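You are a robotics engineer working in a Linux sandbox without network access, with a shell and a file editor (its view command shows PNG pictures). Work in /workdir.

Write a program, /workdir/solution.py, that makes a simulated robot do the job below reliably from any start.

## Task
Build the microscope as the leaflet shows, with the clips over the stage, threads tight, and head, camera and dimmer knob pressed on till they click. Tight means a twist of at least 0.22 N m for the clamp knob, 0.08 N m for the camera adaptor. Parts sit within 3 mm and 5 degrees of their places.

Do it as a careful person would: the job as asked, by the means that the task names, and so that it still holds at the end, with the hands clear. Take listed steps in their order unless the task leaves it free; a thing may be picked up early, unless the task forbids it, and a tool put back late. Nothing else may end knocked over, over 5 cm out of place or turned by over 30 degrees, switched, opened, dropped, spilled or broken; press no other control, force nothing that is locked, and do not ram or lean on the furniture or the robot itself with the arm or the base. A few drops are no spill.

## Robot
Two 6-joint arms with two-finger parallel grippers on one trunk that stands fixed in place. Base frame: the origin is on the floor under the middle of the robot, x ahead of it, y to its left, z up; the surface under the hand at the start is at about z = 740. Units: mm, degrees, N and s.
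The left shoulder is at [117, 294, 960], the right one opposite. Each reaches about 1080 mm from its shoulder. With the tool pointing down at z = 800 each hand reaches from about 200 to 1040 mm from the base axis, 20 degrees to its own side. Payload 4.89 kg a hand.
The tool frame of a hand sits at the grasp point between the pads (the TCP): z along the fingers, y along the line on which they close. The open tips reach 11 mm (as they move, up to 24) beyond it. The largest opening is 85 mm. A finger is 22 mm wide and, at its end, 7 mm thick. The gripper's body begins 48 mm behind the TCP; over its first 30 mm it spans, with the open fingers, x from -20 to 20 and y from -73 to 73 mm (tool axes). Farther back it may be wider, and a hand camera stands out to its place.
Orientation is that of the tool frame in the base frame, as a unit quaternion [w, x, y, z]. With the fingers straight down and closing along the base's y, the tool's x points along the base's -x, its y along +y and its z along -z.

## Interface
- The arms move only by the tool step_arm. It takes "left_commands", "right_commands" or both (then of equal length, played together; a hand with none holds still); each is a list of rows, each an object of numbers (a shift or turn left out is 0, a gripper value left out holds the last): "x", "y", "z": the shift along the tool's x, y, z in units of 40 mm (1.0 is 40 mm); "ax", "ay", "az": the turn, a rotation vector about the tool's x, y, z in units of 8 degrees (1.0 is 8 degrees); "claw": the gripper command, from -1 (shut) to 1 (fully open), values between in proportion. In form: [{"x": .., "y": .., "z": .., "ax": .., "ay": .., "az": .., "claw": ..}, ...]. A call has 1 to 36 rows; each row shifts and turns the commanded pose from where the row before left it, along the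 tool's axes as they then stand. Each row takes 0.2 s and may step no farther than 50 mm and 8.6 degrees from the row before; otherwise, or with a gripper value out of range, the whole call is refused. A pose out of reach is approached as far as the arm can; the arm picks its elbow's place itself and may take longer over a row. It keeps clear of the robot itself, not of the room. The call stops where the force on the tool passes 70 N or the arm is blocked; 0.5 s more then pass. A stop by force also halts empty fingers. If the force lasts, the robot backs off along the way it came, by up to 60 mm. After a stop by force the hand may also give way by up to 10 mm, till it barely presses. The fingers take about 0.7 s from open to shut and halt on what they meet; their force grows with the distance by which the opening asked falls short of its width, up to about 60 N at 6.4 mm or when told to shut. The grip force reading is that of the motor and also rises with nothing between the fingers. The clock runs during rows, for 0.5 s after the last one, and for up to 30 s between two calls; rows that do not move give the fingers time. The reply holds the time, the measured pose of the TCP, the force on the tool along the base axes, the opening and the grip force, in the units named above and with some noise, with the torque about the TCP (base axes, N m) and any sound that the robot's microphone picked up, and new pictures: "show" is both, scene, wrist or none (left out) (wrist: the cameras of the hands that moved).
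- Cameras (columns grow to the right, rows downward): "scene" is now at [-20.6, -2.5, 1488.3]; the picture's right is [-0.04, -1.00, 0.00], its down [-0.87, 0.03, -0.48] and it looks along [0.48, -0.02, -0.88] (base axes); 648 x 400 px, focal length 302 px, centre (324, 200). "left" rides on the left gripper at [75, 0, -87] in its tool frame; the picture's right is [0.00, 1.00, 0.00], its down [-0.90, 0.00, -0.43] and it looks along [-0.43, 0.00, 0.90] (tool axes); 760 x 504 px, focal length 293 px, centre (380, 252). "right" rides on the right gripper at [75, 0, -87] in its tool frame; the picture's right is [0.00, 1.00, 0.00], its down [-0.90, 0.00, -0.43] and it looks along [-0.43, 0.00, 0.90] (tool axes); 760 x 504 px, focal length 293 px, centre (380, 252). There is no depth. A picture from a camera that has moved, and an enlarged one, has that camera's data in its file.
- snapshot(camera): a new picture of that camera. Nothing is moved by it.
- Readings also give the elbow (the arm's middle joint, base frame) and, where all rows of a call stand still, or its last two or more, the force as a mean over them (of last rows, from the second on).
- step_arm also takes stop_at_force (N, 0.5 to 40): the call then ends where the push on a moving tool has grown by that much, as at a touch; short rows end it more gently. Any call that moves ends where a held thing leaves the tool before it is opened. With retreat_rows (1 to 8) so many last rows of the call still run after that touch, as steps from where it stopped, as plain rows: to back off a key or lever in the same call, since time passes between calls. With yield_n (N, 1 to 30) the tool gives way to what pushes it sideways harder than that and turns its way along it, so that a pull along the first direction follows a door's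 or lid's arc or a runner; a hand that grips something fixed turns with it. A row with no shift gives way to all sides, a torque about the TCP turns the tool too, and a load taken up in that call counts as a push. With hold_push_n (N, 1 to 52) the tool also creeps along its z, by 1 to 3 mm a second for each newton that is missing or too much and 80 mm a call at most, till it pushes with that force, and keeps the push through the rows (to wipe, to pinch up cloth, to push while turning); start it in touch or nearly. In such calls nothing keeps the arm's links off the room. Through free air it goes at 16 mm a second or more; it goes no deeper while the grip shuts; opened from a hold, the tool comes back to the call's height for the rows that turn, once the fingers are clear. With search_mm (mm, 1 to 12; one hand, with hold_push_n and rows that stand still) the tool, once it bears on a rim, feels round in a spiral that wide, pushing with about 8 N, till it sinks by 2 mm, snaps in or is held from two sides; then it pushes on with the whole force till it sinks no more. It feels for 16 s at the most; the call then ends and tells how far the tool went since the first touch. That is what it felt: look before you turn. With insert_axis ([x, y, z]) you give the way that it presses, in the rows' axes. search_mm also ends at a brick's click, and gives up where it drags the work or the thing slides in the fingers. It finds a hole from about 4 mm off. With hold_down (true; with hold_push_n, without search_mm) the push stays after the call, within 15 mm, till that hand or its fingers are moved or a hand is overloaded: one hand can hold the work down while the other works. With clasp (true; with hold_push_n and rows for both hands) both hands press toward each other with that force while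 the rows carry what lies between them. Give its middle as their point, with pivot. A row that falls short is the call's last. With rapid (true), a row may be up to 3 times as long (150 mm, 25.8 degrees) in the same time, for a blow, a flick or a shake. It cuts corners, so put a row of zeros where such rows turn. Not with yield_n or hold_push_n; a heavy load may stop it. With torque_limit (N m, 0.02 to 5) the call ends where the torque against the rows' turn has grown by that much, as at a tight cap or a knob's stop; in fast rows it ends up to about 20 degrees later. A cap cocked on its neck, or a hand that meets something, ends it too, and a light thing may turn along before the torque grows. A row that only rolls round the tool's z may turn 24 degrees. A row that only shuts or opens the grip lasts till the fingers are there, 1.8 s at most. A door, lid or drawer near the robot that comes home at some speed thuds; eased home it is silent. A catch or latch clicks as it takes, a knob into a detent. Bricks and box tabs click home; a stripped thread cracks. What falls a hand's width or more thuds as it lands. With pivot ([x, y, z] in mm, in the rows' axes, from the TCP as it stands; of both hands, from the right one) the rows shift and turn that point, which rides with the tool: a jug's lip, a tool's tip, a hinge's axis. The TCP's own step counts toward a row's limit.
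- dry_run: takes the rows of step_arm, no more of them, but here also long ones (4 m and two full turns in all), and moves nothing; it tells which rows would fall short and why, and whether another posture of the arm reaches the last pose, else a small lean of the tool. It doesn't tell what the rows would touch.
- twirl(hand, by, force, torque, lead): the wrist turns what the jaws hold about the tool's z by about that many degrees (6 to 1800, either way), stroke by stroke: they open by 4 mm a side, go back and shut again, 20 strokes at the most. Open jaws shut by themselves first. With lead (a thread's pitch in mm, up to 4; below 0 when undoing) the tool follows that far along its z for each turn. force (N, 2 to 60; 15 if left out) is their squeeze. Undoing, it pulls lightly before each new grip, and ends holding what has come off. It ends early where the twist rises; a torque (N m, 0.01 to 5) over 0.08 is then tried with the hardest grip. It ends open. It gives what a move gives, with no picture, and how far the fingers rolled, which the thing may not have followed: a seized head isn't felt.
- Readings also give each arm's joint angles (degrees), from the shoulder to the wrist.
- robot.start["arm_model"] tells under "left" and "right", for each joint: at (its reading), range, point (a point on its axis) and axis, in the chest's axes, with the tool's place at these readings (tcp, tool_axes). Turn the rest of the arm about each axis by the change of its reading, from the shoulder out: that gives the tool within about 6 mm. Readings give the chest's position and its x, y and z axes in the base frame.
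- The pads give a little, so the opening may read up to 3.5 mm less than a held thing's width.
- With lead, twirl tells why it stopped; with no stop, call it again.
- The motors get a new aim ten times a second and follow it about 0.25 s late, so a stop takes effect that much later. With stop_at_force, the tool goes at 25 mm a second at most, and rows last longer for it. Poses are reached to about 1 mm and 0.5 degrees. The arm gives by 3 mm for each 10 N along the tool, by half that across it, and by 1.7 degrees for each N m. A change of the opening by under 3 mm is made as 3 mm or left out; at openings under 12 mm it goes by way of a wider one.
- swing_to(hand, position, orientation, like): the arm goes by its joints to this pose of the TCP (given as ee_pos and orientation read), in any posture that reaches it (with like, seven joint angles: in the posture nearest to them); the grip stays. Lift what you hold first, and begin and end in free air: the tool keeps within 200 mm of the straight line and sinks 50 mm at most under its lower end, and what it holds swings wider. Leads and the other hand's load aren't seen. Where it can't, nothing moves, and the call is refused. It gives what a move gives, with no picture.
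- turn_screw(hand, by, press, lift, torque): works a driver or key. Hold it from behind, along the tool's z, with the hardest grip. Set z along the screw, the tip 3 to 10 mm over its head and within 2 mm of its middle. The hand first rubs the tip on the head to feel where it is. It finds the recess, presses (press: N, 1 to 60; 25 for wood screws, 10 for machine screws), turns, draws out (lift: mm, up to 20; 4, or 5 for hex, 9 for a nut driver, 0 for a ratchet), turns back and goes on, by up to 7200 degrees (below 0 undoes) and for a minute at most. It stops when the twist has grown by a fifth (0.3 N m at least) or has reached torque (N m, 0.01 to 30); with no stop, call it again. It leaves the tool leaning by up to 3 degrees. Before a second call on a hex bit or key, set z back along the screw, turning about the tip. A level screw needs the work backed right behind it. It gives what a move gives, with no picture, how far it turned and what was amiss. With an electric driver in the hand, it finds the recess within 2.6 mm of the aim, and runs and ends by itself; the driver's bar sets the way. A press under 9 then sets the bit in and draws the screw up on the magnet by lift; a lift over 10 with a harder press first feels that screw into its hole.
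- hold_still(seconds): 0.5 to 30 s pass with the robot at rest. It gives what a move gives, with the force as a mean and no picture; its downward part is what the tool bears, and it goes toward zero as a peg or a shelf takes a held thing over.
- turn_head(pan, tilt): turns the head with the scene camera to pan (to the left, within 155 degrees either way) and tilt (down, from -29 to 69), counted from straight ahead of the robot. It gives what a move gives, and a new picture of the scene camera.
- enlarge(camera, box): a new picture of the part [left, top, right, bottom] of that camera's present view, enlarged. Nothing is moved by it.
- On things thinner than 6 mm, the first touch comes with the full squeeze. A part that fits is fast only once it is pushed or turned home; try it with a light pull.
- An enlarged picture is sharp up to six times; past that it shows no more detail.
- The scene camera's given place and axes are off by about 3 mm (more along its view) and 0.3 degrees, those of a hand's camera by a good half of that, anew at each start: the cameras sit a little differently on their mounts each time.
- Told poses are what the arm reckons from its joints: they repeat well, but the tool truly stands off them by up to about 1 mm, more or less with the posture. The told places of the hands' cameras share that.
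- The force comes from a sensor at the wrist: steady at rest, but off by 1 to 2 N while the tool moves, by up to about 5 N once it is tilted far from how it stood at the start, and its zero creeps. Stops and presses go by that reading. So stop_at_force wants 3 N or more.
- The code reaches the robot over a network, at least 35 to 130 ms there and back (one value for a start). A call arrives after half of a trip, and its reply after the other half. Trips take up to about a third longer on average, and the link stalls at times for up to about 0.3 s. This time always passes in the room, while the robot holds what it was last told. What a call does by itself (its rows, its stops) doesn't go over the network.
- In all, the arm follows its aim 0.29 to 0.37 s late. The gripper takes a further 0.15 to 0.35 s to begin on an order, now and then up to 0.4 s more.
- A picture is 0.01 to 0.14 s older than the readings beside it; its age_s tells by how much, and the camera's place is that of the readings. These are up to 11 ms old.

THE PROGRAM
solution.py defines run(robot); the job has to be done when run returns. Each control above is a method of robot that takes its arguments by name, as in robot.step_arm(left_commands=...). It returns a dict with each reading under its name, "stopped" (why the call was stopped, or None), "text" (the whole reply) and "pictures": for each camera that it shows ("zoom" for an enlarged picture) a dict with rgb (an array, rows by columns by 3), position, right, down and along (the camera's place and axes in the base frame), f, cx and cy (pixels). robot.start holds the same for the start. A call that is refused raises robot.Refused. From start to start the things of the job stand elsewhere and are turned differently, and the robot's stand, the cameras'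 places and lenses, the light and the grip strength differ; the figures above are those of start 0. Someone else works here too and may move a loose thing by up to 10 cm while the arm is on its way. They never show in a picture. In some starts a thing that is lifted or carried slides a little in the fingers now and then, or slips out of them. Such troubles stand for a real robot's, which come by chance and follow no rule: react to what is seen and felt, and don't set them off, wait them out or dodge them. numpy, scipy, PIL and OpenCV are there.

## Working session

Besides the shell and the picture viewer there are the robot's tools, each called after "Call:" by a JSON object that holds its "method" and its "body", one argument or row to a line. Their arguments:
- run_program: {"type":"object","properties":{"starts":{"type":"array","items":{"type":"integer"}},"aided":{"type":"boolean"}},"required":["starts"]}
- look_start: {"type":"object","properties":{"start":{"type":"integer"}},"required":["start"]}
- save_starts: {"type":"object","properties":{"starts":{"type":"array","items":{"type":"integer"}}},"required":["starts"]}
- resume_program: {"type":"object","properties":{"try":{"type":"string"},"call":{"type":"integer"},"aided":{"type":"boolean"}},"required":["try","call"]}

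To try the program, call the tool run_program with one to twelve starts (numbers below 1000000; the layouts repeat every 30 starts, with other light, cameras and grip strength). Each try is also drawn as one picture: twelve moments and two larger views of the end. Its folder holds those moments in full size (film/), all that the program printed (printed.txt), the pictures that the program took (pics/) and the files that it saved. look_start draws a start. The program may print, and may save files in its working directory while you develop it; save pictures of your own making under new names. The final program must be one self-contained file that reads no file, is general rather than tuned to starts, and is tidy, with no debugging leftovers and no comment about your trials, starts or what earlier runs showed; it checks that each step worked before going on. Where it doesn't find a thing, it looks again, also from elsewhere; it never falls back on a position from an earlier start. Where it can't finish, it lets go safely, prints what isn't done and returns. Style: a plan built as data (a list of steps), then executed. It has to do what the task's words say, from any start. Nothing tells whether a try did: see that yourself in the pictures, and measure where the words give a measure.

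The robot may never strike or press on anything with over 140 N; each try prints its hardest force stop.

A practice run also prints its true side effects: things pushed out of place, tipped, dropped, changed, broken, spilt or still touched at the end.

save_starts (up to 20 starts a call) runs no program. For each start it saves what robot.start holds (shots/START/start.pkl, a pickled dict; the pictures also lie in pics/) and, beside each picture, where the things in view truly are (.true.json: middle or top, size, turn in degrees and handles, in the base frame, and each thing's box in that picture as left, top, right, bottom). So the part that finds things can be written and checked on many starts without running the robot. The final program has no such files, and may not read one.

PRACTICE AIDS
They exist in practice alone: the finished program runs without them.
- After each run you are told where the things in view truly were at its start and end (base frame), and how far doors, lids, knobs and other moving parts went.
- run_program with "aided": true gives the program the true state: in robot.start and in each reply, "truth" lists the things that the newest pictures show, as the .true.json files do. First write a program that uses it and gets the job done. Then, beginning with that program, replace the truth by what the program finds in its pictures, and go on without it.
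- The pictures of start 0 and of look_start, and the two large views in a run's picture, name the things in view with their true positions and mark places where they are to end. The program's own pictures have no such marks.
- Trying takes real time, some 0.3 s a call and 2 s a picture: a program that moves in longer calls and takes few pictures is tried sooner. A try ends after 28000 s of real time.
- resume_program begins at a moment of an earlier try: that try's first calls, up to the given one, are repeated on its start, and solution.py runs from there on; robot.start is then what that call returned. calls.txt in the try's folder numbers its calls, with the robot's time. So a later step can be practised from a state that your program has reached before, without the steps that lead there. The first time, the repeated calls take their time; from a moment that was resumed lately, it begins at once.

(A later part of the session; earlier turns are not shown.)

```bash
cd /workdir && cat src/h_bench.py src/k_job.py
```

```text
# ---------------------------------------------------------------------------
# Keeping track of what lies on the bench
# ---------------------------------------------------------------------------

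TABLE_TOP = 740.0
FAINT = 0.15        # a fit with less support than this is chance
ON_THE_MAT = {"table": shift(115), "leaflet": shift(79, 90, 10), "wall": shift(-100, 670)}
FITTINGS = ("clip rack", "tube rack", "eyepiece rack", "head rack", "scrap tray")
LARGE = ("head", "focus arm", "ring light", "zoom body", "stage plate", "long spacer")


def upright(T):
    return pose(turn(Z, heading(T[:3, 0]))[:3, :3], T[:3, 3])


def level(shifts, turns):
    """The slack of something that stays level and at its height."""
    return slack((shifts, shifts, 0.01), (0.01, 0.01, turns))


def base_poses(search, near, within):
    """The likeliest poses of the microscope's base, which has the same outline half a turn round."""
    shape = KIT["base"]
    bodies = [guess.body for _ in range(2) for guess in search.guesses(shape, near, within)[:3]]
    poses = np.array([turned(body.T, turn(Z, yaw), body.middle) for body in bodies for yaw in (0, 180)])
    poses, scores = search.climb(shape, poses, np.geomspace(18, 1.5, 18), 20, 48)
    return poses[np.argsort(-scores)[:6]]


def ledge(point):
    """A level top that stands in for whatever bears a part up at this point."""
    return Body(KIT["mat"], shift(*point) @ shift(z=-10))


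class Bench(Rig):
    """The robot's picture of the bench: furniture, loose parts and the parts that are built in."""

    def __init__(self, robot):
        super().__init__(robot)
        self.furniture, self.loose, self.built = [], [], {}
        self.mishaps = []       # arms and tool poses at which something went wrong

    @property
    def bodies(self):
        return [*self.furniture, *self.built.values(), *self.loose]

    @property
    def base(self):
        return self.built["base"]

    @property
    def middle(self):
        return self.furniture[0].T[:3, 3] - 50 * X

    def others(self, part):
        return [body for body in self.bodies if body is not part]

    def screens_for(self, place, part=None):
        """The things that may hide some of a part, where it is or at another place."""
        return [body for body in self.others(part or place) if body.shape.spacing <= 3 and body.near(place, 60)]

    def tops(self):
        return [*self.furniture, self.base]

    def aloft(self, part):
        return part.bounds[0][2] > self.base.T[2, 3] + DECK + 25

    def clear_the_view(self):
        for arm in self.arms:
            arm.park()

    def _furnish(self, mat):
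        self.furniture = [Body(KIT["mat"], mat), *(Body(KIT[name], mat @ T) for name, T in ON_THE_MAT.items())]

    def _mat_in(self, view):
        """The pose of the blue patches that together have the size of the mat, if there are such."""
        evidence = Evidence(view, TABLE_TOP)
        blue = cv2.morphologyEx(evidence.mat.astype(np.uint8), cv2.MORPH_OPEN, np.ones((2, 2)))
        labels = cv2.connectedComponents(cv2.dilate(blue, np.ones((5, 5))))[1] * blue
        counts, patches = np.bincount(labels[labels > 0], minlength=1), []
        for label in np.argsort(-counts)[:min((counts > 40).sum(), 8)]:
            rays = evidence.rays(np.flatnonzero(labels == label))
            patches.append((view.eye + rays * ((TABLE_TOP + 10 - view.eye[2]) / rays[:, 2:]))[:, :2].astype(np.float32))
        for count in (1, 2, 3):
            for chosen in itertools.combinations(patches, count):
                centre, size, yaw = cv2.minAreaRect(np.concatenate(chosen))
                if np.allclose(sorted(size), (550, 630), rtol=0.12):
                    return shift(*centre, TABLE_TOP) @ turn(Z, wrap(yaw, 90))
        return None

    def find_base(self):
        for arm in self.arms:
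            arm.slide(moved(arm.aim, max(0.0, 1150 - arm.aim[2, 3]) * Z), 200)
        self.clear_the_view()
        for x, y in ((450, 0), (600, 0), (450, 250), (450, -250)):
            view = self.face(np.array([x, y, TABLE_TOP]))
            mat = self._mat_in(view)
            if mat is None:
                continue
            self._furnish(mat)
            views = [view, self.picture(self.head, np.eye(4), self.middle, 480)]
            search, shape = Search(views, self.furniture), KIT["base"]
            fits = [fit_edges(shape, T, views[1:], (), 8, slack((20, 20, 0.5), (0.1, 0.1, 10)))
                    for T in base_poses(search, self.middle, 200)]
            fit = max(fits, key=lambda fit: fit.support * search.rate(Body(shape, fit.T)).score)
            if fit.support > FAINT and search.rate(Body(shape, fit.T)).merit > Search.FAIR:
                self.built["base"] = Body(shape, fit.T)
                return
        raise Trouble("the microscope's base is not to be seen")

    def find_microscope(self):
        """Move all that is built to where the head's camera shows it now."""
        self.clear_the_view()
        near, built = self.base.middle, list(self.built.values())
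        views = [self.face(near), self.picture(self.head, np.eye(4), near + 60 * Z, 480)]
        search = Search(views, self.furniture)
        motions = [np.eye(4)] + [upright(T) @ inverse(shift(z=T[2, 3] - self.base.T[2, 3]) @ self.base.T)
                                 for T in base_poses(search, near, 150)]
        fits = [fit_motion([Body(body.shape, motion @ body.T) for body in built], views[1:], (), 10.0, level(20, 10),
                           apply(motion, near), most=150) for motion in motions]
        fit, motion = max(zip(fits, motions), key=lambda pair: pair[0].support)
        self.note("microscope", [round(f.support, 2) for f in fits], apply(fit.T @ motion, near) - near)
        if fit.support > 1.3 * fits[0].support:
            for body in built:
                body.T = upright(fit.T @ motion @ body.T)

    def viewpoints(self, arm, point, distance, wishes):
        """Tool poses that look at a point, nearest to the wished (yaw, lean) first, with what each costs."""
        choices = [(yaw + more_yaw, lean + more_lean, distance + farther,
                    abs(more_yaw) / 25 + abs(more_lean) / 12 + farther / 30)
                   for yaw, lean in wishes for more_yaw in (0, -25, 25) for more_lean in (0, -12, 12)
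                   for farther in (0, 40, 90)]
        poses = np.array([arm.facing(point, *choice[:3]) for choice in choices])
        return poses, np.array([choice[3] for choice in choices])

    def go_to_best(self, arm, poses, costs):
        """Go to the cheapest of the poses that is clear; False if there is none."""
        poses = poses[np.argsort(costs, kind="stable")[:120]]
        return any(arm.follow(arm.route(T, margins=(18,))) for T in poses[arm.room(poses) > 20][:5])

    def go_look(self, arm, poses, costs, point, span):
        return arm.look(point, span) if self.go_to_best(arm, poses, costs) else None

    def calibrate(self):
        """Find how each hand's camera sits, from close pictures of the base from all sides."""
        seen, self.loose = [], [Body(KIT["unseen parts"], self.furniture[1].T)]
        deck = apply(self.base.T, (-15, 0, DECK))
        for arm in self.arms:
            arm.other.park()
            arm.camera.mount = np.eye(4)
            wishes = [(yaw * arm.sign, lean) for yaw, lean in
                      ((-170, 20), (-90, 35), (-90, -20), (0, -20), (20, 15), (90, 30))]
            views = [self.go_look(arm, *self.viewpoints(arm, deck, 190, [wish]), deck, 170) for wish in wishes]
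            base = Body(self.base.shape, self.base.T)
            if fit_mounts([base], [view for view in views if view], [], 8.0) < 0.3:
                raise Trouble(f"the {arm.side} hand's camera doesn't show the base as expected")
            seen.append(base.T)
        if gap(*seen)[0] > 6:
            raise Trouble("the hands' cameras don't agree on where the base stands")
        self.base.T = upright(between(*seen, [0.5])[0])

    def survey(self):
        """Pictures of the whole bench: from the head, and from both hands from several sides."""
        self.clear_the_view()
        self.face(self.middle)
        views = [self.picture(self.head, np.eye(4), self.middle + (x, y, 0), 360)
                 for x in (-130, 130) for y in (-240, 240)]
        for arm in self.arms:
            stops = [(-30, 110, -90), (-10, 320, -90), (-130, 300, 0), (-120, 100, 0), (-20, 330, 90), (-20, 120, 90)]
            for x, y, yaw in stops + [(150, 230, 90), (140, 280, -45)] * (arm.side == "right"):
                point = self.middle + (x, y * arm.sign, 20)
                views.append(self.go_look(arm, *self.viewpoints(arm, point, 310, [(yaw * arm.sign, 0)]), point, 330))
            arm.park()
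        return [view for view in views if view]

    def _settle_furniture(self, views):
        """With the base known, find how the head's camera sits and where the mat's edges are."""
        tiles = [view for view in views if view.camera is self.head]
        fit_mounts([], tiles, [], 6.0, fixed=[self.base])
        mat = self.furniture[0]
        mat = moved(mat.T, (self.base.T[2, 3] - 10 - mat.T[2, 3]) * Z)
        self._furnish(fit_edges(KIT["mat"], mat, views, [self.base, self.furniture[2]], 12, level(20, 3)).T)

    def _find_fittings(self, views):
        """Racks and tray stay where they are; the head's rack doesn't show while the head stands on it."""
        shapes, search = [KIT[name] for name in FITTINGS + LARGE], Search(views, self.tops())
        found = {guess.body.shape.name: guess.body for guess in search.find(shapes, self.tops(), self.middle, 450)
                 if guess.merit > Search.FAIR + 0.1}
        if "head" in found and "head rack" not in found:
            head = upright(found["head"].T)
            found["head rack"] = Body(KIT["head rack"], moved(head, (self.base.T[2, 3] - head[2, 3]) * Z))
        self.furniture += [found[name] for name in FITTINGS if name in found]

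    def take_stock(self, names, views=(), spurned=()):
        """Find the named parts, wherever they lie but where the spurned are; those that don't show are left out."""
        self.loose = [Body(KIT["unseen parts"], self.furniture[1].T)]
        views = [*views, *self.survey()]
        if len(self.furniture) == 1 + len(ON_THE_MAT):
            self._settle_furniture(views)
            self._find_fittings(views)
        search, fixed, sure = Search(views, self.tops()), [*self.furniture, *self.built.values(), *spurned], []
        for attempt, within in enumerate((450, 550, 650)):
            missing = without([KIT[name] for name in names], [body.shape for body in sure])
            guesses = search.find(missing, fixed + sure, self.middle, within)
            self.loose = sure + [righted(guess.body) for guess in guesses]
            sure += [guess.body for guess in guesses if guess.merit > Search.FAIR + 0.05]
            if len(sure) == len(names) or attempt == 2 or attempt == 1 and len(self.loose) == len(names):
                return
            search.assume(fixed + sure)
            for spot in search.spots(self.middle, within, len(names) - len(sure) + 2 * attempt):
                search.add(self.look_round(spot, 2, 230, 240))

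    def nearest_arm(self, point):
        return self.arms[0] if point[1] > 0 else self.arms[1]

    def look_round(self, point, count, distance, span, arm=None, eyes=(), part=None):
        """Close pictures of a point from sides that differ from one another and from the given eyes."""
        arm = arm or self.nearest_arm(point)
        arm.other.park()
        poses = np.array([arm.facing(point, yaw, lean, distance + farther) for yaw in range(0, 360, 30)
                          for lean in (-20, 5, 30) for farther in (0, 50)])
        q = arm.joints(poses)
        sights = (poses @ arm.camera.seat)[:, :3, 3] - point
        lines = point + np.linspace(0.12, 1, 12)[:, None] * sights[:, None]
        blocked = clearance(lines, 8.0, self.others(part), 1.0) < 0
        views, eyes = [], list(eyes)
        for _ in range(count):
            alike = sum(np.maximum(45 - np.degrees(np.arccos((unit(sights) @ unit(eye - point)).clip(-1, 1))), 0)
                        for eye in eyes)
            costs = (np.abs(q - arm.joints(arm.aim[None])).max(1) / 60 + np.linalg.norm(sights, axis=1) / 50
                     + 4 * blocked + alike / 6)
            view = self.go_look(arm, poses, costs, point, span)
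            if view is not None:
                views.append(view)
                eyes.append(view.eye)
        return views

    def watch(self, worker, marks, stops):
        """Put the other hand where it sees the marks from the side, clear of a hand that will go to the stops."""
        arm, point = worker.other, marks.mean(0)
        poses = np.array([arm.facing(point, yaw, lean, distance, 0.45) for yaw in range(0, 360, 15)
                          for lean in (15, 30, 45) for distance in (240, 310, 400)])
        poses = poses[arm.elbow_room(poses, [body for T in stops for body in worker.bodies(T)]) > 15]
        if len(poses):
            eyes = (poses @ arm.camera.seat)[:, :3, 3]
            lines = marks[:, None] + np.geomspace(5, 220, 24)[:, None] * unit(eyes[:, None] - marks)[:, :, None]
            hidden = clearance(lines.reshape(-1, 24, 3), 1.0, self.bodies + worker.bodies(), 1.0) < 0
            alike = unit(eyes - point) @ unit((worker.tool @ worker.camera.seat)[:3, 3] - point)
            costs = (10 * hidden.reshape(len(poses), -1).mean(1) + 5 * alike ** 2 + 2 * unit(eyes - point)[:, 2] ** 2
                     + np.linalg.norm(eyes - point, axis=1) / 120
                     + np.abs(arm.joints(poses) - arm.joints(arm.aim[None])).max(1) / 150)
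            with suppress(Trouble):
                if self.go_to_best(arm, poses, costs):
                    return
        arm.park()

    def track(self, views, screens, point, within, reach, prior):
        """Move the microscope, as far as it is built, to where the views show it."""
        fit = fit_motion(list(self.built.values()), views, screens, reach, prior, point, within)
        self.note("track", fit.support, fit.count, apply(fit.T, point) - point, rotvec(fit.T)[2])
        if fit.support > FAINT:
            for body in self.built.values():
                body.T = upright(fit.T @ body.T)
        return fit

    def line_up(self, view, screens, point):
        """Shift a view so that it shows the microscope round a point where that is known to be."""
        fit = fit_motion(list(self.built.values()), [view], screens, 3.0, slack(1.2, 0.1), point, 70)
        self.note("line up", fit.support, fit.count, apply(fit.T, point) - point)
        if fit.support > FAINT:
            view.told = inverse(fit.T) @ view.told
        return view

    def seek(self, part):
        """Look for a part near where it was; False if it doesn't show there."""
        near = np.append(part.middle[:2], TABLE_TOP + 20)
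        self.loose = [*without(self.loose, [part]), Body(KIT["unseen parts"], self.furniture[1].T)]
        try:
            views = self.look_round(near, 4, 290, 320, part=self.loose[-1])
        finally:
            self.loose[-1] = part
        guesses = views and Search(views, self.tops()).find([part.shape], self.others(part), near, 150)
        if guesses:
            part.T = righted(guesses[0].body).T
        return bool(guesses)

    def seek_aloft(self, part):
        """Look for a part on the microscope's own ledges; False if it doesn't show there."""
        top = max(body.bounds[1][2] for body in self.built.values())
        near = np.append(apply(self.base.T, (35, 0, 0))[:2], top - 40)
        views = self.look_round(near, 4, 260, 260, part=part)
        if not views:
            return False
        search, guesses = Search(views, [ledge(near)]), []
        search.assume(self.others(part))
        for height in np.arange(top, self.base.T[2, 3] + DECK + 25, -14):
            search.ground = Ground([ledge((*near[:2], height))])
            guesses += search.guesses(part.shape, near, 90)[:2]
        guesses = [guess for guess in guesses if guess.merit > Search.POOR and guess.views > 1.2]
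        fits = [fit_edges(part.shape, righted(guess.body).T, views, self.screens_for(guess.body, part), 4.0)
                for guess in sorted(guesses, key=lambda guess: -guess.score)[:8] if self.aloft(guess.body)]
        fits = [fit for fit in fits if fit.support > 0.25 and search.rate(Body(part.shape, fit.T)).merit > 0.12
                and not any(map(Body(part.shape, fit.T).overlaps, self.built.values()))]
        self.note("aloft", [(Body(part.shape, f.T).middle.round(), round(f.support, 2)) for f in fits[:4]], views=views, bodies=[Body(part.shape, f.T) for f in fits[:1]])
        if fits:
            part.T = max(fits, key=lambda fit: fit.support * fit.count).T
        return bool(fits)

    def recognise(self, part, views):
        """Put a loose part where close pictures show it; False if they don't show it about there."""
        shape, screens = part.shape, [body for body in self.others(part) if body.near(part, 60)]
        search = Search(views, [ledge((*part.middle[:2], part.bounds[0][2]))] if self.aloft(part) else self.tops())
        search.assume(self.others(part))

        def tried(T, reach=3.0, prior=None):
            fit = fit_edges(shape, T, views, screens, reach, prior)
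            return fit, search.rate(Body(shape, fit.T))

        tries = [tried(body.T) for body in search.rivals(part)[:6]]
        if not tries:
            return False
        fit, guess = max(tries, key=lambda pair: pair[0].support * pair[1].score * (3.5 + pair[0].T[2, 2]))
        end_for_end = turned(fit.T, turn(fit.T[:3, 0], 180), apply(fit.T, shape.balance))
        other_fit, other = tried(end_for_end, 4.0)
        if not shape.flips and other.merit > 1.15 * guess.merit and other_fit.support > 0.75 * fit.support:
            fit, guess = other_fit, other
        other_fit, other = tried(search.rested(guess.body), 3.0, slack(20, (1, 1, 30)))
        if other.merit * other_fit.support > 0.92 * guess.merit * fit.support:
            fit, guess = other_fit, other
        self.note("recognised", fit.support, guess.merit, guess.views, fit.count)
        mirrors = (shape.materials == STEEL).all() and fit.support > 0.28       # then its colours tell little
        if (guess.views < 0.8 or guess.merit < (Search.POOR if mirrors else 0.12)
                or fit.support < (0.18 if len(views) > 3 else 0.21)):
            return False
        part.T = fit.T
        return True


# ---------------------------------------------------------------------------
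# Deciding on the next move
# ---------------------------------------------------------------------------

SEATS = {"base": np.eye(4), **{step.name: step.seat for step in PLAN}}
AWKWARD = 20.0      # the cost of a Move beyond which a detour is looked for
HOVER = 22.0        # how far above its first touch a part is looked at


class Scheme(Bench):
    def seat(self, step):
        """Where the step's part belongs, going by the part that takes it."""
        onto = step.onto if step.onto in self.built else "base"
        return upright(self.built[onto].T @ inverse(SEATS[onto]) @ step.seat)

    def mouth(self, step):
        """Where the step's part first meets the part that takes it."""
        return apply(self.seat(step), (step.axis, 0, step.depth))

    def free_spots(self, part):
        """Three places on the mat that have room round them and are easy to reach."""
        steps = np.arange(-255, 256, 15.0)
        points = apply(self.furniture[0].T, [(x, y, 10) for x in steps[2:-2] for y in steps])
        things = [body for body in self.others(part) if body.shape.materials[0] not in (MAT, TABLE)]
        room = np.minimum(clearance(points[:, None] + 12 * Z, 0.0, things, 90.0) - part.shape.radius,
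                          clearance(points[:, None] + 120 * Z, 0.0, things, 190.0) - 100)
        handy = (560, np.clip(part.middle[1], -150, 150), TABLE_TOP)
        worth = room - 200 * (room < 15) - 0.15 * np.linalg.norm(points - handy, axis=1)
        spots = []
        for _ in range(3):
            spots.append(points[np.argmax(worth)])
            worth[np.linalg.norm(points - spots[-1], axis=1) < 100] -= 999
        return spots

    def stations(self, part, tilt, spots, height=0.0):
        """Poses with a given tilt in which the part may be put down, to be taken anew."""
        tilt = moved(tilt, -apply(tilt, part.shape.middle))
        tilt = moved(tilt, (height - apply(tilt, part.shape.corners)[:, 2].min()) * Z)
        return np.array([shift(*spot) @ turn(Z, yaw) @ tilt for spot in spots for yaw in range(0, 360, 30)])

    def _advance(self, step, part, starts, spots):
        """The best Move from one of the starts to the seat, or else to an upright stand on the mat."""
        seat, rise = self.seat(step), step.depth + HOVER
        choices = [(0.0, step.shape.copies(seat), rise, step.slant)]
        if step.swivels and abs(starts[0][2, 2]) < 0.99:
            choices.append((3.0, [seat @ turn(Z, yaw) for yaw in range(0, 360, 15)], rise, step.slant))
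        if step.shape.stands and starts[0][2, 2] < 0.99:
            choices.append((4.0, self.stations(part, np.eye(4), spots), HOVER, STEEPEST))
        best = None
        for extra, *goals in choices:
            if best is None or best.cost > 8 + extra:
                move = Planner(self, part, starts, *goals).best()
                if move is not None and move.cost + extra < (math.inf if best is None else best.cost):
                    best, move.cost = move, move.cost + extra
        return best

    def _relay(self, step, part, spots, rest, limit):
        """A Move that lays the part down so that it goes on from there for less than limit, or None."""
        stations = self.stations(part, rest, spots)
        left = np.arange(len(stations))
        tilted = angle(rest[2, :3], part.T[2, :3])
        ways_down = [(rest, 0.0), (rest, 3.0)] + [(part.T, 1.0), (part.T, 6.0)] * (3 < tilted < 45)
        for _ in range(4):
            onward = self._advance(step, part, stations[left], spots)
            if onward is None or onward.cost > limit:
                return None
            k = np.argmin([sum(gap(T, onward.start)) for T in stations])
            for tilt, height in ways_down:
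                move = Planner(self, part, [part.T], self.stations(part, tilt, spots, height)[k:k + 1], HOVER).best()
                if move is not None:
                    return move
            left = [i for i in left if gap(stations[i], onward.start)[1] > 40]
        return None

    def plan_aside(self, part):
        """A Move that puts a part down elsewhere, tilted as it is; or None."""
        spots = [spot for spot in self.free_spots(part) if np.linalg.norm((spot - part.middle)[:2]) > 45]
        return Planner(self, part, [part.T], self.stations(part, part.T, spots, 1.0), HOVER).best()

    def plan_move(self, step, part):
        """The next Move that brings a part toward its seat; it may first have to be laid down more handily."""
        spots = self.free_spots(part)
        direct = self._advance(step, part, [part.T], spots)
        if direct is not None and direct.cost < AWKWARD:
            return direct
        for rest in part.shape.rests_near(part.T):
            move = self._relay(step, part, spots, rest, math.inf if direct is None else direct.cost - 4) or direct
            if move is not None:
                return move
        move = self.plan_aside(part)
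        if move is None:
            raise Cramped(f"there is no room to take the {part.shape.name}")
        return move
```

```bash
cd /workdir && cat src/g_motion.py src/j_plan.py
```

```text
# ---------------------------------------------------------------------------
# Moving the arms
# ---------------------------------------------------------------------------

ROW_SHIFT, ROW_TURN, MOST_ROWS = 47.0, 8.2, 36
SAFE_HEIGHT = 860.0     # above any loose part, wherever it has been moved


class Trouble(Exception):
    """Something did not go as planned; the message says what."""


class Dropped(Trouble):
    """The hand has lost what it held."""


class Hindered(Trouble):
    """The fingers have met something that wasn't known to be there."""


class Cramped(Trouble):
    """The fingers have no room round a part."""


class Missing(Trouble):
    """A part doesn't show anywhere on the bench."""


class Displaced(Trouble):
    """The microscope doesn't show where it stood."""


def pointing(yaw, lean=0.0, position=(0, 0, 0)):
    """A tool pose with the fingers down, leaning toward where its camera looks."""
    return frame(-Z, bearing(yaw + 90), position) @ turn(Y, -lean)


def line(A, B):
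    return lambda fractions: between(A, B, fractions)


def row_lengths(poses):
    """The steps between poses, in rows at full speed."""
    shifts = np.linalg.norm(np.diff(poses[:, :3, 3], axis=0), axis=1)
    turns = np.linalg.norm(rotvec(poses[:-1, :3, :3].transpose(0, 2, 1) @ poses[1:, :3, :3]), axis=1)
    return np.maximum(shifts / ROW_SHIFT, turns / ROW_TURN) + 1e-6


def sampled(leg):
    """Fractions along a leg of a way, close enough together to check it."""
    return np.linspace(0, 1, 3 + math.ceil(4 * row_lengths(leg(np.linspace(0, 1, 9))).sum()))


def paced(leg, fractions, room):
    """The poses of a leg's rows: slow near things and at both ends."""
    lengths = row_lengths(leg(fractions))
    gone = np.cumsum(lengths) - lengths / 2
    speed = np.clip(ndimage.minimum_filter1d(room, 7)[1:] / 35, 0.25, 1.0)
    speed = np.minimum(speed, 0.3 + 0.6 * np.minimum(gone, lengths.sum() - gone))
    time = np.concatenate([[0], np.cumsum(lengths / speed)])
    return list(leg(np.interp(np.linspace(0, time[-1], math.ceil(time[-1]) + 1)[1:], time, fractions)))


def hand_room(poses, opening, bodies, load=None, far=35.0):
    """How far the gripper and its load are from the bodies at each pose."""
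    points, radii = hand_skin(round(opening))
    if load is not None:
        points, radii = np.concatenate([points, load.skin]), np.concatenate([radii, np.zeros(len(load.shape.skin))])
    return clearance_at(poses, points, radii, bodies, far)


class Arm:
    def __init__(self, rig, side, chain):
        self.rig, self.side, self.chain = rig, side, chain
        self.sign = 1 if side == "left" else -1
        self.aim = self.tool
        self.parking = pointing(0, 0, (340, 300 * self.sign, 1400))
        self.load = None        # the held part and its pose in the tool's frame
        picture = rig.state["pictures"][side]
        self.camera = Camera(side, picture, inverse(self.tool))

    def read(self, key):
        return np.array(self.rig.state[f"{self.side}_{key}"], float)

    @property
    def tool(self):
        return pose(Rotation.from_quat(np.roll(self.read("orientation"), -1)).as_matrix(), self.read("ee_pos"))

    @property
    def opening(self):
        return float(np.clip(self.read("opening"), 0, WIDEST))

    @property
    def other(self):
        return next(arm for arm in self.rig.arms if arm is not self)

    @property
    def parked(self):
        return gap(self.aim, self.parking)[0] < 5

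    @property
    def held(self):
        return Body(self.load.shape, self.tool @ self.load.T)

    def bodies(self, at=None):
        """Its links and fingers, as they are or with the tool at a pose."""
        if at is not None:
            return self.chain.bodies(self.joints(at[None])[0]) + hand_parts(self.opening, at)
        return self.chain.bodies(self.read("joint angles")[self.chain.moving]) + hand_parts(self.opening, self.tool)

    def joints(self, poses):
        return self.chain.solve(poses)[0]

    def elbow_room(self, poses, bodies, far=35.0, alone=False):
        """How far the arm is from the things, the other arm and itself at each pose; -99 where out of reach."""
        q, reached = self.chain.solve(poses)
        room = np.full(len(poses), -99.0)
        if reached.any():
            poses, balls = poses[reached], self.chain.balls(q[reached])
            other, moving = self.other.bodies(self.other.parking if alone else None), self.chain.ball_joints > 0
            room[reached] = np.minimum.reduce([
                clearance(balls[:, moving], (self.chain.ball_radii + self.chain.berths)[moving], bodies, far),
                clearance(balls[:, moving], self.chain.ball_radii[moving] + 10, [*other, *self.rig.stand], far),
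                clearance(apply(poses, HAND_BALLS[:, :3]), HAND_BALLS[:, 3] + 10, other, far),
                self.chain.self_clearance(balls, poses) - 15])
        return room

    def room(self, poses, opening=None):
        """How far hand, arm and load are from everything else at each pose."""
        room = self.elbow_room(poses, self.rig.bodies)
        some = room > -99
        if some.any():
            opening, bodies = self.opening if opening is None else opening, [*self.rig.bodies, *self.rig.stand]
            room[some] = np.minimum(room[some], hand_room(poses[some], opening, bodies, self.load))
        return room

    def play(self, poses, opening=None, wait=0, **options):
        """Send the tool through poses, one a row; then wait so many rows."""
        rows = []
        for T in poses:
            step = inverse(self.aim) @ T
            rows.append(dict(zip(("x", "y", "z", "ax", "ay", "az"),
                                 map(float, [*step[:3, 3] / 40, *rotvec(step) / 8]))))
            self.aim = T
        rows += [{} for _ in range(wait)]
        if opening is not None:
            rows[0]["claw"] = float(np.clip(2 * opening / WIDEST - 1, -1, 1))
        held = self.opening
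        for first in range(0, len(rows), MOST_ROWS):
            reply = self.rig.call("step_arm", **{f"{self.side}_commands": rows[first:first + MOST_ROWS]}, **options)
            if reply["stopped"]:
                break
        off, askew = gap(self.tool, self.aim)
        if reply["stopped"] or "hold_push_n" in options or off > 1.5 or askew > 1:
            self.aim = self.tool if askew > 1 else pose(self.aim[:3, :3], self.tool[:3, 3])
        if self.load is not None and opening is None and (
                self.opening < max(held - 2.5, 0.4) or "left the tool" in str(reply["stopped"])):
            raise Dropped(f"the {self.load.shape.name} slipped out of the {self.side} hand")
        return reply

    def slide(self, goal, speed=50.0, **options):
        """Go straight to a pose at so many mm a second."""
        shifts, turns = gap(self.aim, goal)
        count = max(1, math.ceil(max(shifts / min(0.2 * speed, ROW_SHIFT), turns / min(0.1 * speed, ROW_TURN))))
        return self.play(between(self.aim, goal, np.arange(1, count + 1) / count), **options)

    def ease(self, goal, speed=25.0, **options):
        """Slide on to a pose, making up for what the tool now lags behind its aim."""
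        return self.slide(self.aim @ inverse(self.tool) @ goal, speed, **options)

    def grip(self, opening):
        halted = self.play([], opening, wait=3)["stopped"]
        if halted and abs(self.opening - opening) > (3.5 if self.read("gripper_force") > 1 else 1.5):
            self.play([], opening, wait=3)
        return self.opening

    def _swing(self, A, B):
        q = self.joints(np.array([A, B]))
        return lambda fractions: self.chain.forward(q[0] + np.asarray(fractions)[:, None] * (q[1] - q[0]))

    def _detours(self, start, goal):
        """Stops to try on the way: none, then ever higher above both ends, then to any side as well."""
        low = self.load is not None or np.linalg.norm(start[:2, 3] - goal[:2, 3]) < 60
        if low or min(start[2, 3], goal[2, 3]) > SAFE_HEIGHT:
            yield start, goal
        top = max(start[2, 3], goal[2, 3], 0 if low else SAFE_HEIGHT)
        for rise in (0, 25, 60, 110, 170, 240, 320):
            yield tuple(moved(T, (top + rise - T[2, 3]) * Z) for T in (start, goal))
        for _ in range(25):
            A, B = (self._way_out(T) for T in (start, goal))
            via = between(start, goal, [RNG.uniform()])[0]
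            place = (*via[:2, 3] + RNG.normal(0, 100, 2), top + RNG.uniform(0, 200))
            yield A, pointing(heading(-via[:3, 0]), 0, place), B

    def _way_out(self, T):
        """A pose some way off T, up or back and to any side, that has room on the straight way there."""
        ways = RNG.uniform(30, 150) * unit(Z - RNG.integers(3, size=(4, 1)) * T[:3, 2] + RNG.normal(0, 0.8, (4, 3)))
        room = self.room(np.array([moved(T, share * way) for way in ways for share in (0.3, 0.6, 1.0)]))
        return moved(T, ways[room.reshape(4, 3).min(1).argmax()])

    def route(self, goal, opening=None, margins=(18, 9, 3)):
        """The rows' poses of a clear way to goal, or None. Near its ends it may pass as close as they are."""
        ends = np.array([self.aim, goal])
        opening = max(self.opening, opening or 0.0)
        room_at_ends = self.room(ends, opening)
        if room_at_ends[1] < 0:
            return None
        for margin, stops in ((margin, stops) for margin in margins for stops in self._detours(*ends)):
            legs = [(line(ends[0], stops[0]), 0.05), *((self._swing(*pair), 0.25) for pair in zip(stops, stops[1:])),
                    (line(stops[-1], goal), 0.05)]
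            rows = {}
            for k in sorted(range(len(legs)), key=lambda k: -legs[k][1]):
                leg, widening = legs[k]
                fractions = sampled(leg)
                poses = leg(fractions)
                room = self.room(poses, opening)
                away = np.linalg.norm(poses[:, None, :3, 3] - ends[:, :3, 3], axis=2) + 60 * np.linalg.norm(
                    poses[:, None, :3, :3] - ends[:, :3, :3], axis=(2, 3))
                needed = (np.minimum(0.7 * room_at_ends, room_at_ends - 1) + widening * away).min(1)
                if (room < np.minimum(margin, needed)).any():
                    break
                rows[k] = paced(leg, fractions, room) if max(gap(poses[0], poses[-1])) > 0.05 else []
            else:
                return [T for k in sorted(rows) for T in rows[k]] or [goal]
        return None

    def follow(self, rows, opening=None):
        """Go along a route; False if there is none."""
        if rows is None:
            return False
        reply = self.play(rows, opening)
        if reply["stopped"] or gap(self.tool, rows[-1])[0] > 20:
            raise Trouble(f"the {self.side} hand was held up on its way")
        if gap(self.tool, rows[-1])[0] > 2:
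            self.ease(rows[-1])
        return True

    def travel(self, goal, opening=None):
        """Go to a pose by a clear way; the other hand parks if it is in the way."""
        other = self.other
        if self.follow(self.route(goal, opening, (18,)), opening):
            return
        if not other.parked and other.load is None:
            other.follow(other.route(other.parking))
        if not self.follow(self.route(goal, opening), opening):
            raise Trouble(f"there is no clear way for the {self.side} hand")

    def park(self):
        if not self.parked:
            self.travel(self.parking)

    def facing(self, point, yaw, lean, distance, row=0.36):
        """The tool pose at which the camera has the point so far off, and so far down its picture."""
        T = pointing(yaw, lean)
        lens = T @ self.camera.seat
        ray = lens[:3, :3] @ unit([0, (row - 0.5) * self.camera.size[1], self.camera.f])
        return moved(T, point - distance * ray - lens[:3, 3])

    def faces(self, point):
        """Whether the point lies in its camera's picture."""
        seen = apply(inverse(self.tool @ self.camera.seat), point)
        return bool((self.camera.f * np.abs(seen[:2]) < seen[2] * self.camera.size / 2).all())

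    def look(self, point, span):
        return self.rig.picture(self.camera, self.tool, point, span)


class Rig:
    """The robot with its arms and cameras; bodies are the things that it keeps clear of."""
    bodies = ()

    def __init__(self, robot):
        self.robot, self.state, self.sounds, self.thuds = robot, dict(robot.start), "", 0
        chest = pose(np.array(self.state["chest axes"]).T, self.state["chest position"])
        self.stand = [Body(STAND, chest)]
        self.arms = [Arm(self, side, Chain(self.state["arm_model"][side], chest)) for side in ("left", "right")]
        self.head = Camera("scene", self.state["pictures"]["scene"], np.eye(4))

    def call(self, control, **arguments):
        try:
            reply = getattr(self.robot, control)(**arguments)
        except self.robot.Refused as refusal:
            raise Trouble(f"the robot refused: {refusal}") from refusal
        self.state.update(reply)
        heard = str(reply.get("heard") or "")
        self.sounds += heard
        self.thuds += "thud" in heard
        return reply

    def face(self, point):
        """Turn the head to a point, and give the picture."""
        way = point - self.head.seat[:3, 3]
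        picture = self.call("turn_head", pan=heading(way), tilt=min(angle(way, Z) - 90, 68.0))["pictures"]["scene"]
        self.head.seat = camera_pose(picture)
        return View(picture, self.head, self.screens())

    def screens(self):
        return [body for arm in self.arms for body in arm.bodies()]

    def picture(self, camera, carrier, point, span):
        """An enlarged picture, span mm high, round a point."""
        seen = apply(inverse(carrier @ camera.seat), point)
        size = camera.size
        half = size * np.clip(camera.f * span / max(seen[2], 1) / size[1], 1 / 6, 1) / 2
        middle = np.clip(size / 2 + camera.f * seen[:2] / max(seen[2], 1), half, size - half)
        box = [float(v) for v in (*(middle - half), *(middle + half))]
        return View(self.call("enlarge", camera=camera.name, box=box)["pictures"]["zoom"], camera, self.screens())


# ---------------------------------------------------------------------------
# The plan: the leaflet's steps, in its order
# ---------------------------------------------------------------------------

@dataclass(eq=False)
class Step:
    name: str
    onto: str               # the earlier step whose part takes this one
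    seat: np.ndarray        # its pose in the finished microscope
    depth: float            # how far it goes on or in after the first touch
    part: str = ""
    axis: float = 0.0       # where along the part's x it is joined
    press: float = 0.0      # the height on it of the face that is pressed to send it home
    clicks: bool = False    # it clicks as it gets there
    torque: float = 0.0     # it has to be screwed this tight, N m
    swivels: bool = False   # it may go in any way round and be turned there
    slant: float = 50.0     # how far from upright the fingers may hold it

    def __post_init__(self):
        self.shape = KIT[self.part or self.name]


def make_plan():
    head = DECK + 126
    sides = tuple(zip(("left", "right"), CLIP_HOLES, TUBE_HOLES))
    return [
        Step("dimmer knob", "base", shift(*DIMMER_PIN, DECK), 10, press=15, clicks=True, slant=0),
        Step("stage plate", "base", shift(z=DECK - 3), 3, slant=30),
        *(Step(f"{side} stage clip", "base", shift(*hole, DECK - 14) @ turn(Z, heading(hole) + 180), 14,
               "stage clip", swivels=True, slant=60) for side, hole, _ in sides),
        Step("long spacer", "base", shift(COLUMN, 0, DECK), 120, slant=60),
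        Step("ring light", "base", shift(z=DECK + 40), 80, axis=COLUMN),
        Step("short spacer", "base", shift(COLUMN, 0, DECK + 68), 52),
        Step("focus arm", "base", shift(z=DECK + 84), 36, axis=COLUMN),
        Step("column washer", "base", shift(COLUMN, 0, DECK + 120), 20, slant=30),
        Step("clamp knob", "base", shift(COLUMN, 0, DECK + 128), 12, torque=0.22, slant=0),
        Step("zoom body", "focus arm", shift(z=DECK + 62), 30, slant=30),
        Step("head", "zoom body", shift(z=head), 10, press=40, clicks=True, slant=0),
        Step("camera adaptor", "head", shift(PHOTO_PORT, 0, head + 40), 8.5, torque=0.08, slant=0),
        Step("camera", "camera adaptor", shift(PHOTO_PORT, 0, head + 64), 10, press=36.1, clicks=True,
             slant=0),
        *(Step(f"{side} eye tube", "head", shift(*hole, head + 24), 16, "eye tube", slant=20)
          for side, _, hole in sides),
        *(Step(f"{side} eyepiece", f"{side} eye tube", shift(*hole, head + 47), 15, "eyepiece", slant=20)
          for side, _, hole in sides),
        *(Step(f"{side} eye cup", f"{side} eyepiece", shift(*hole, head + 75.4), 8.7, "eye cup", press=18, slant=20)
          for side, _, hole in sides),
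    ]


PLAN = make_plan()
LOOSE_FITS = {step.name: step for step in PLAN if step.onto != "base" and not (step.clicks or step.torque)}
```

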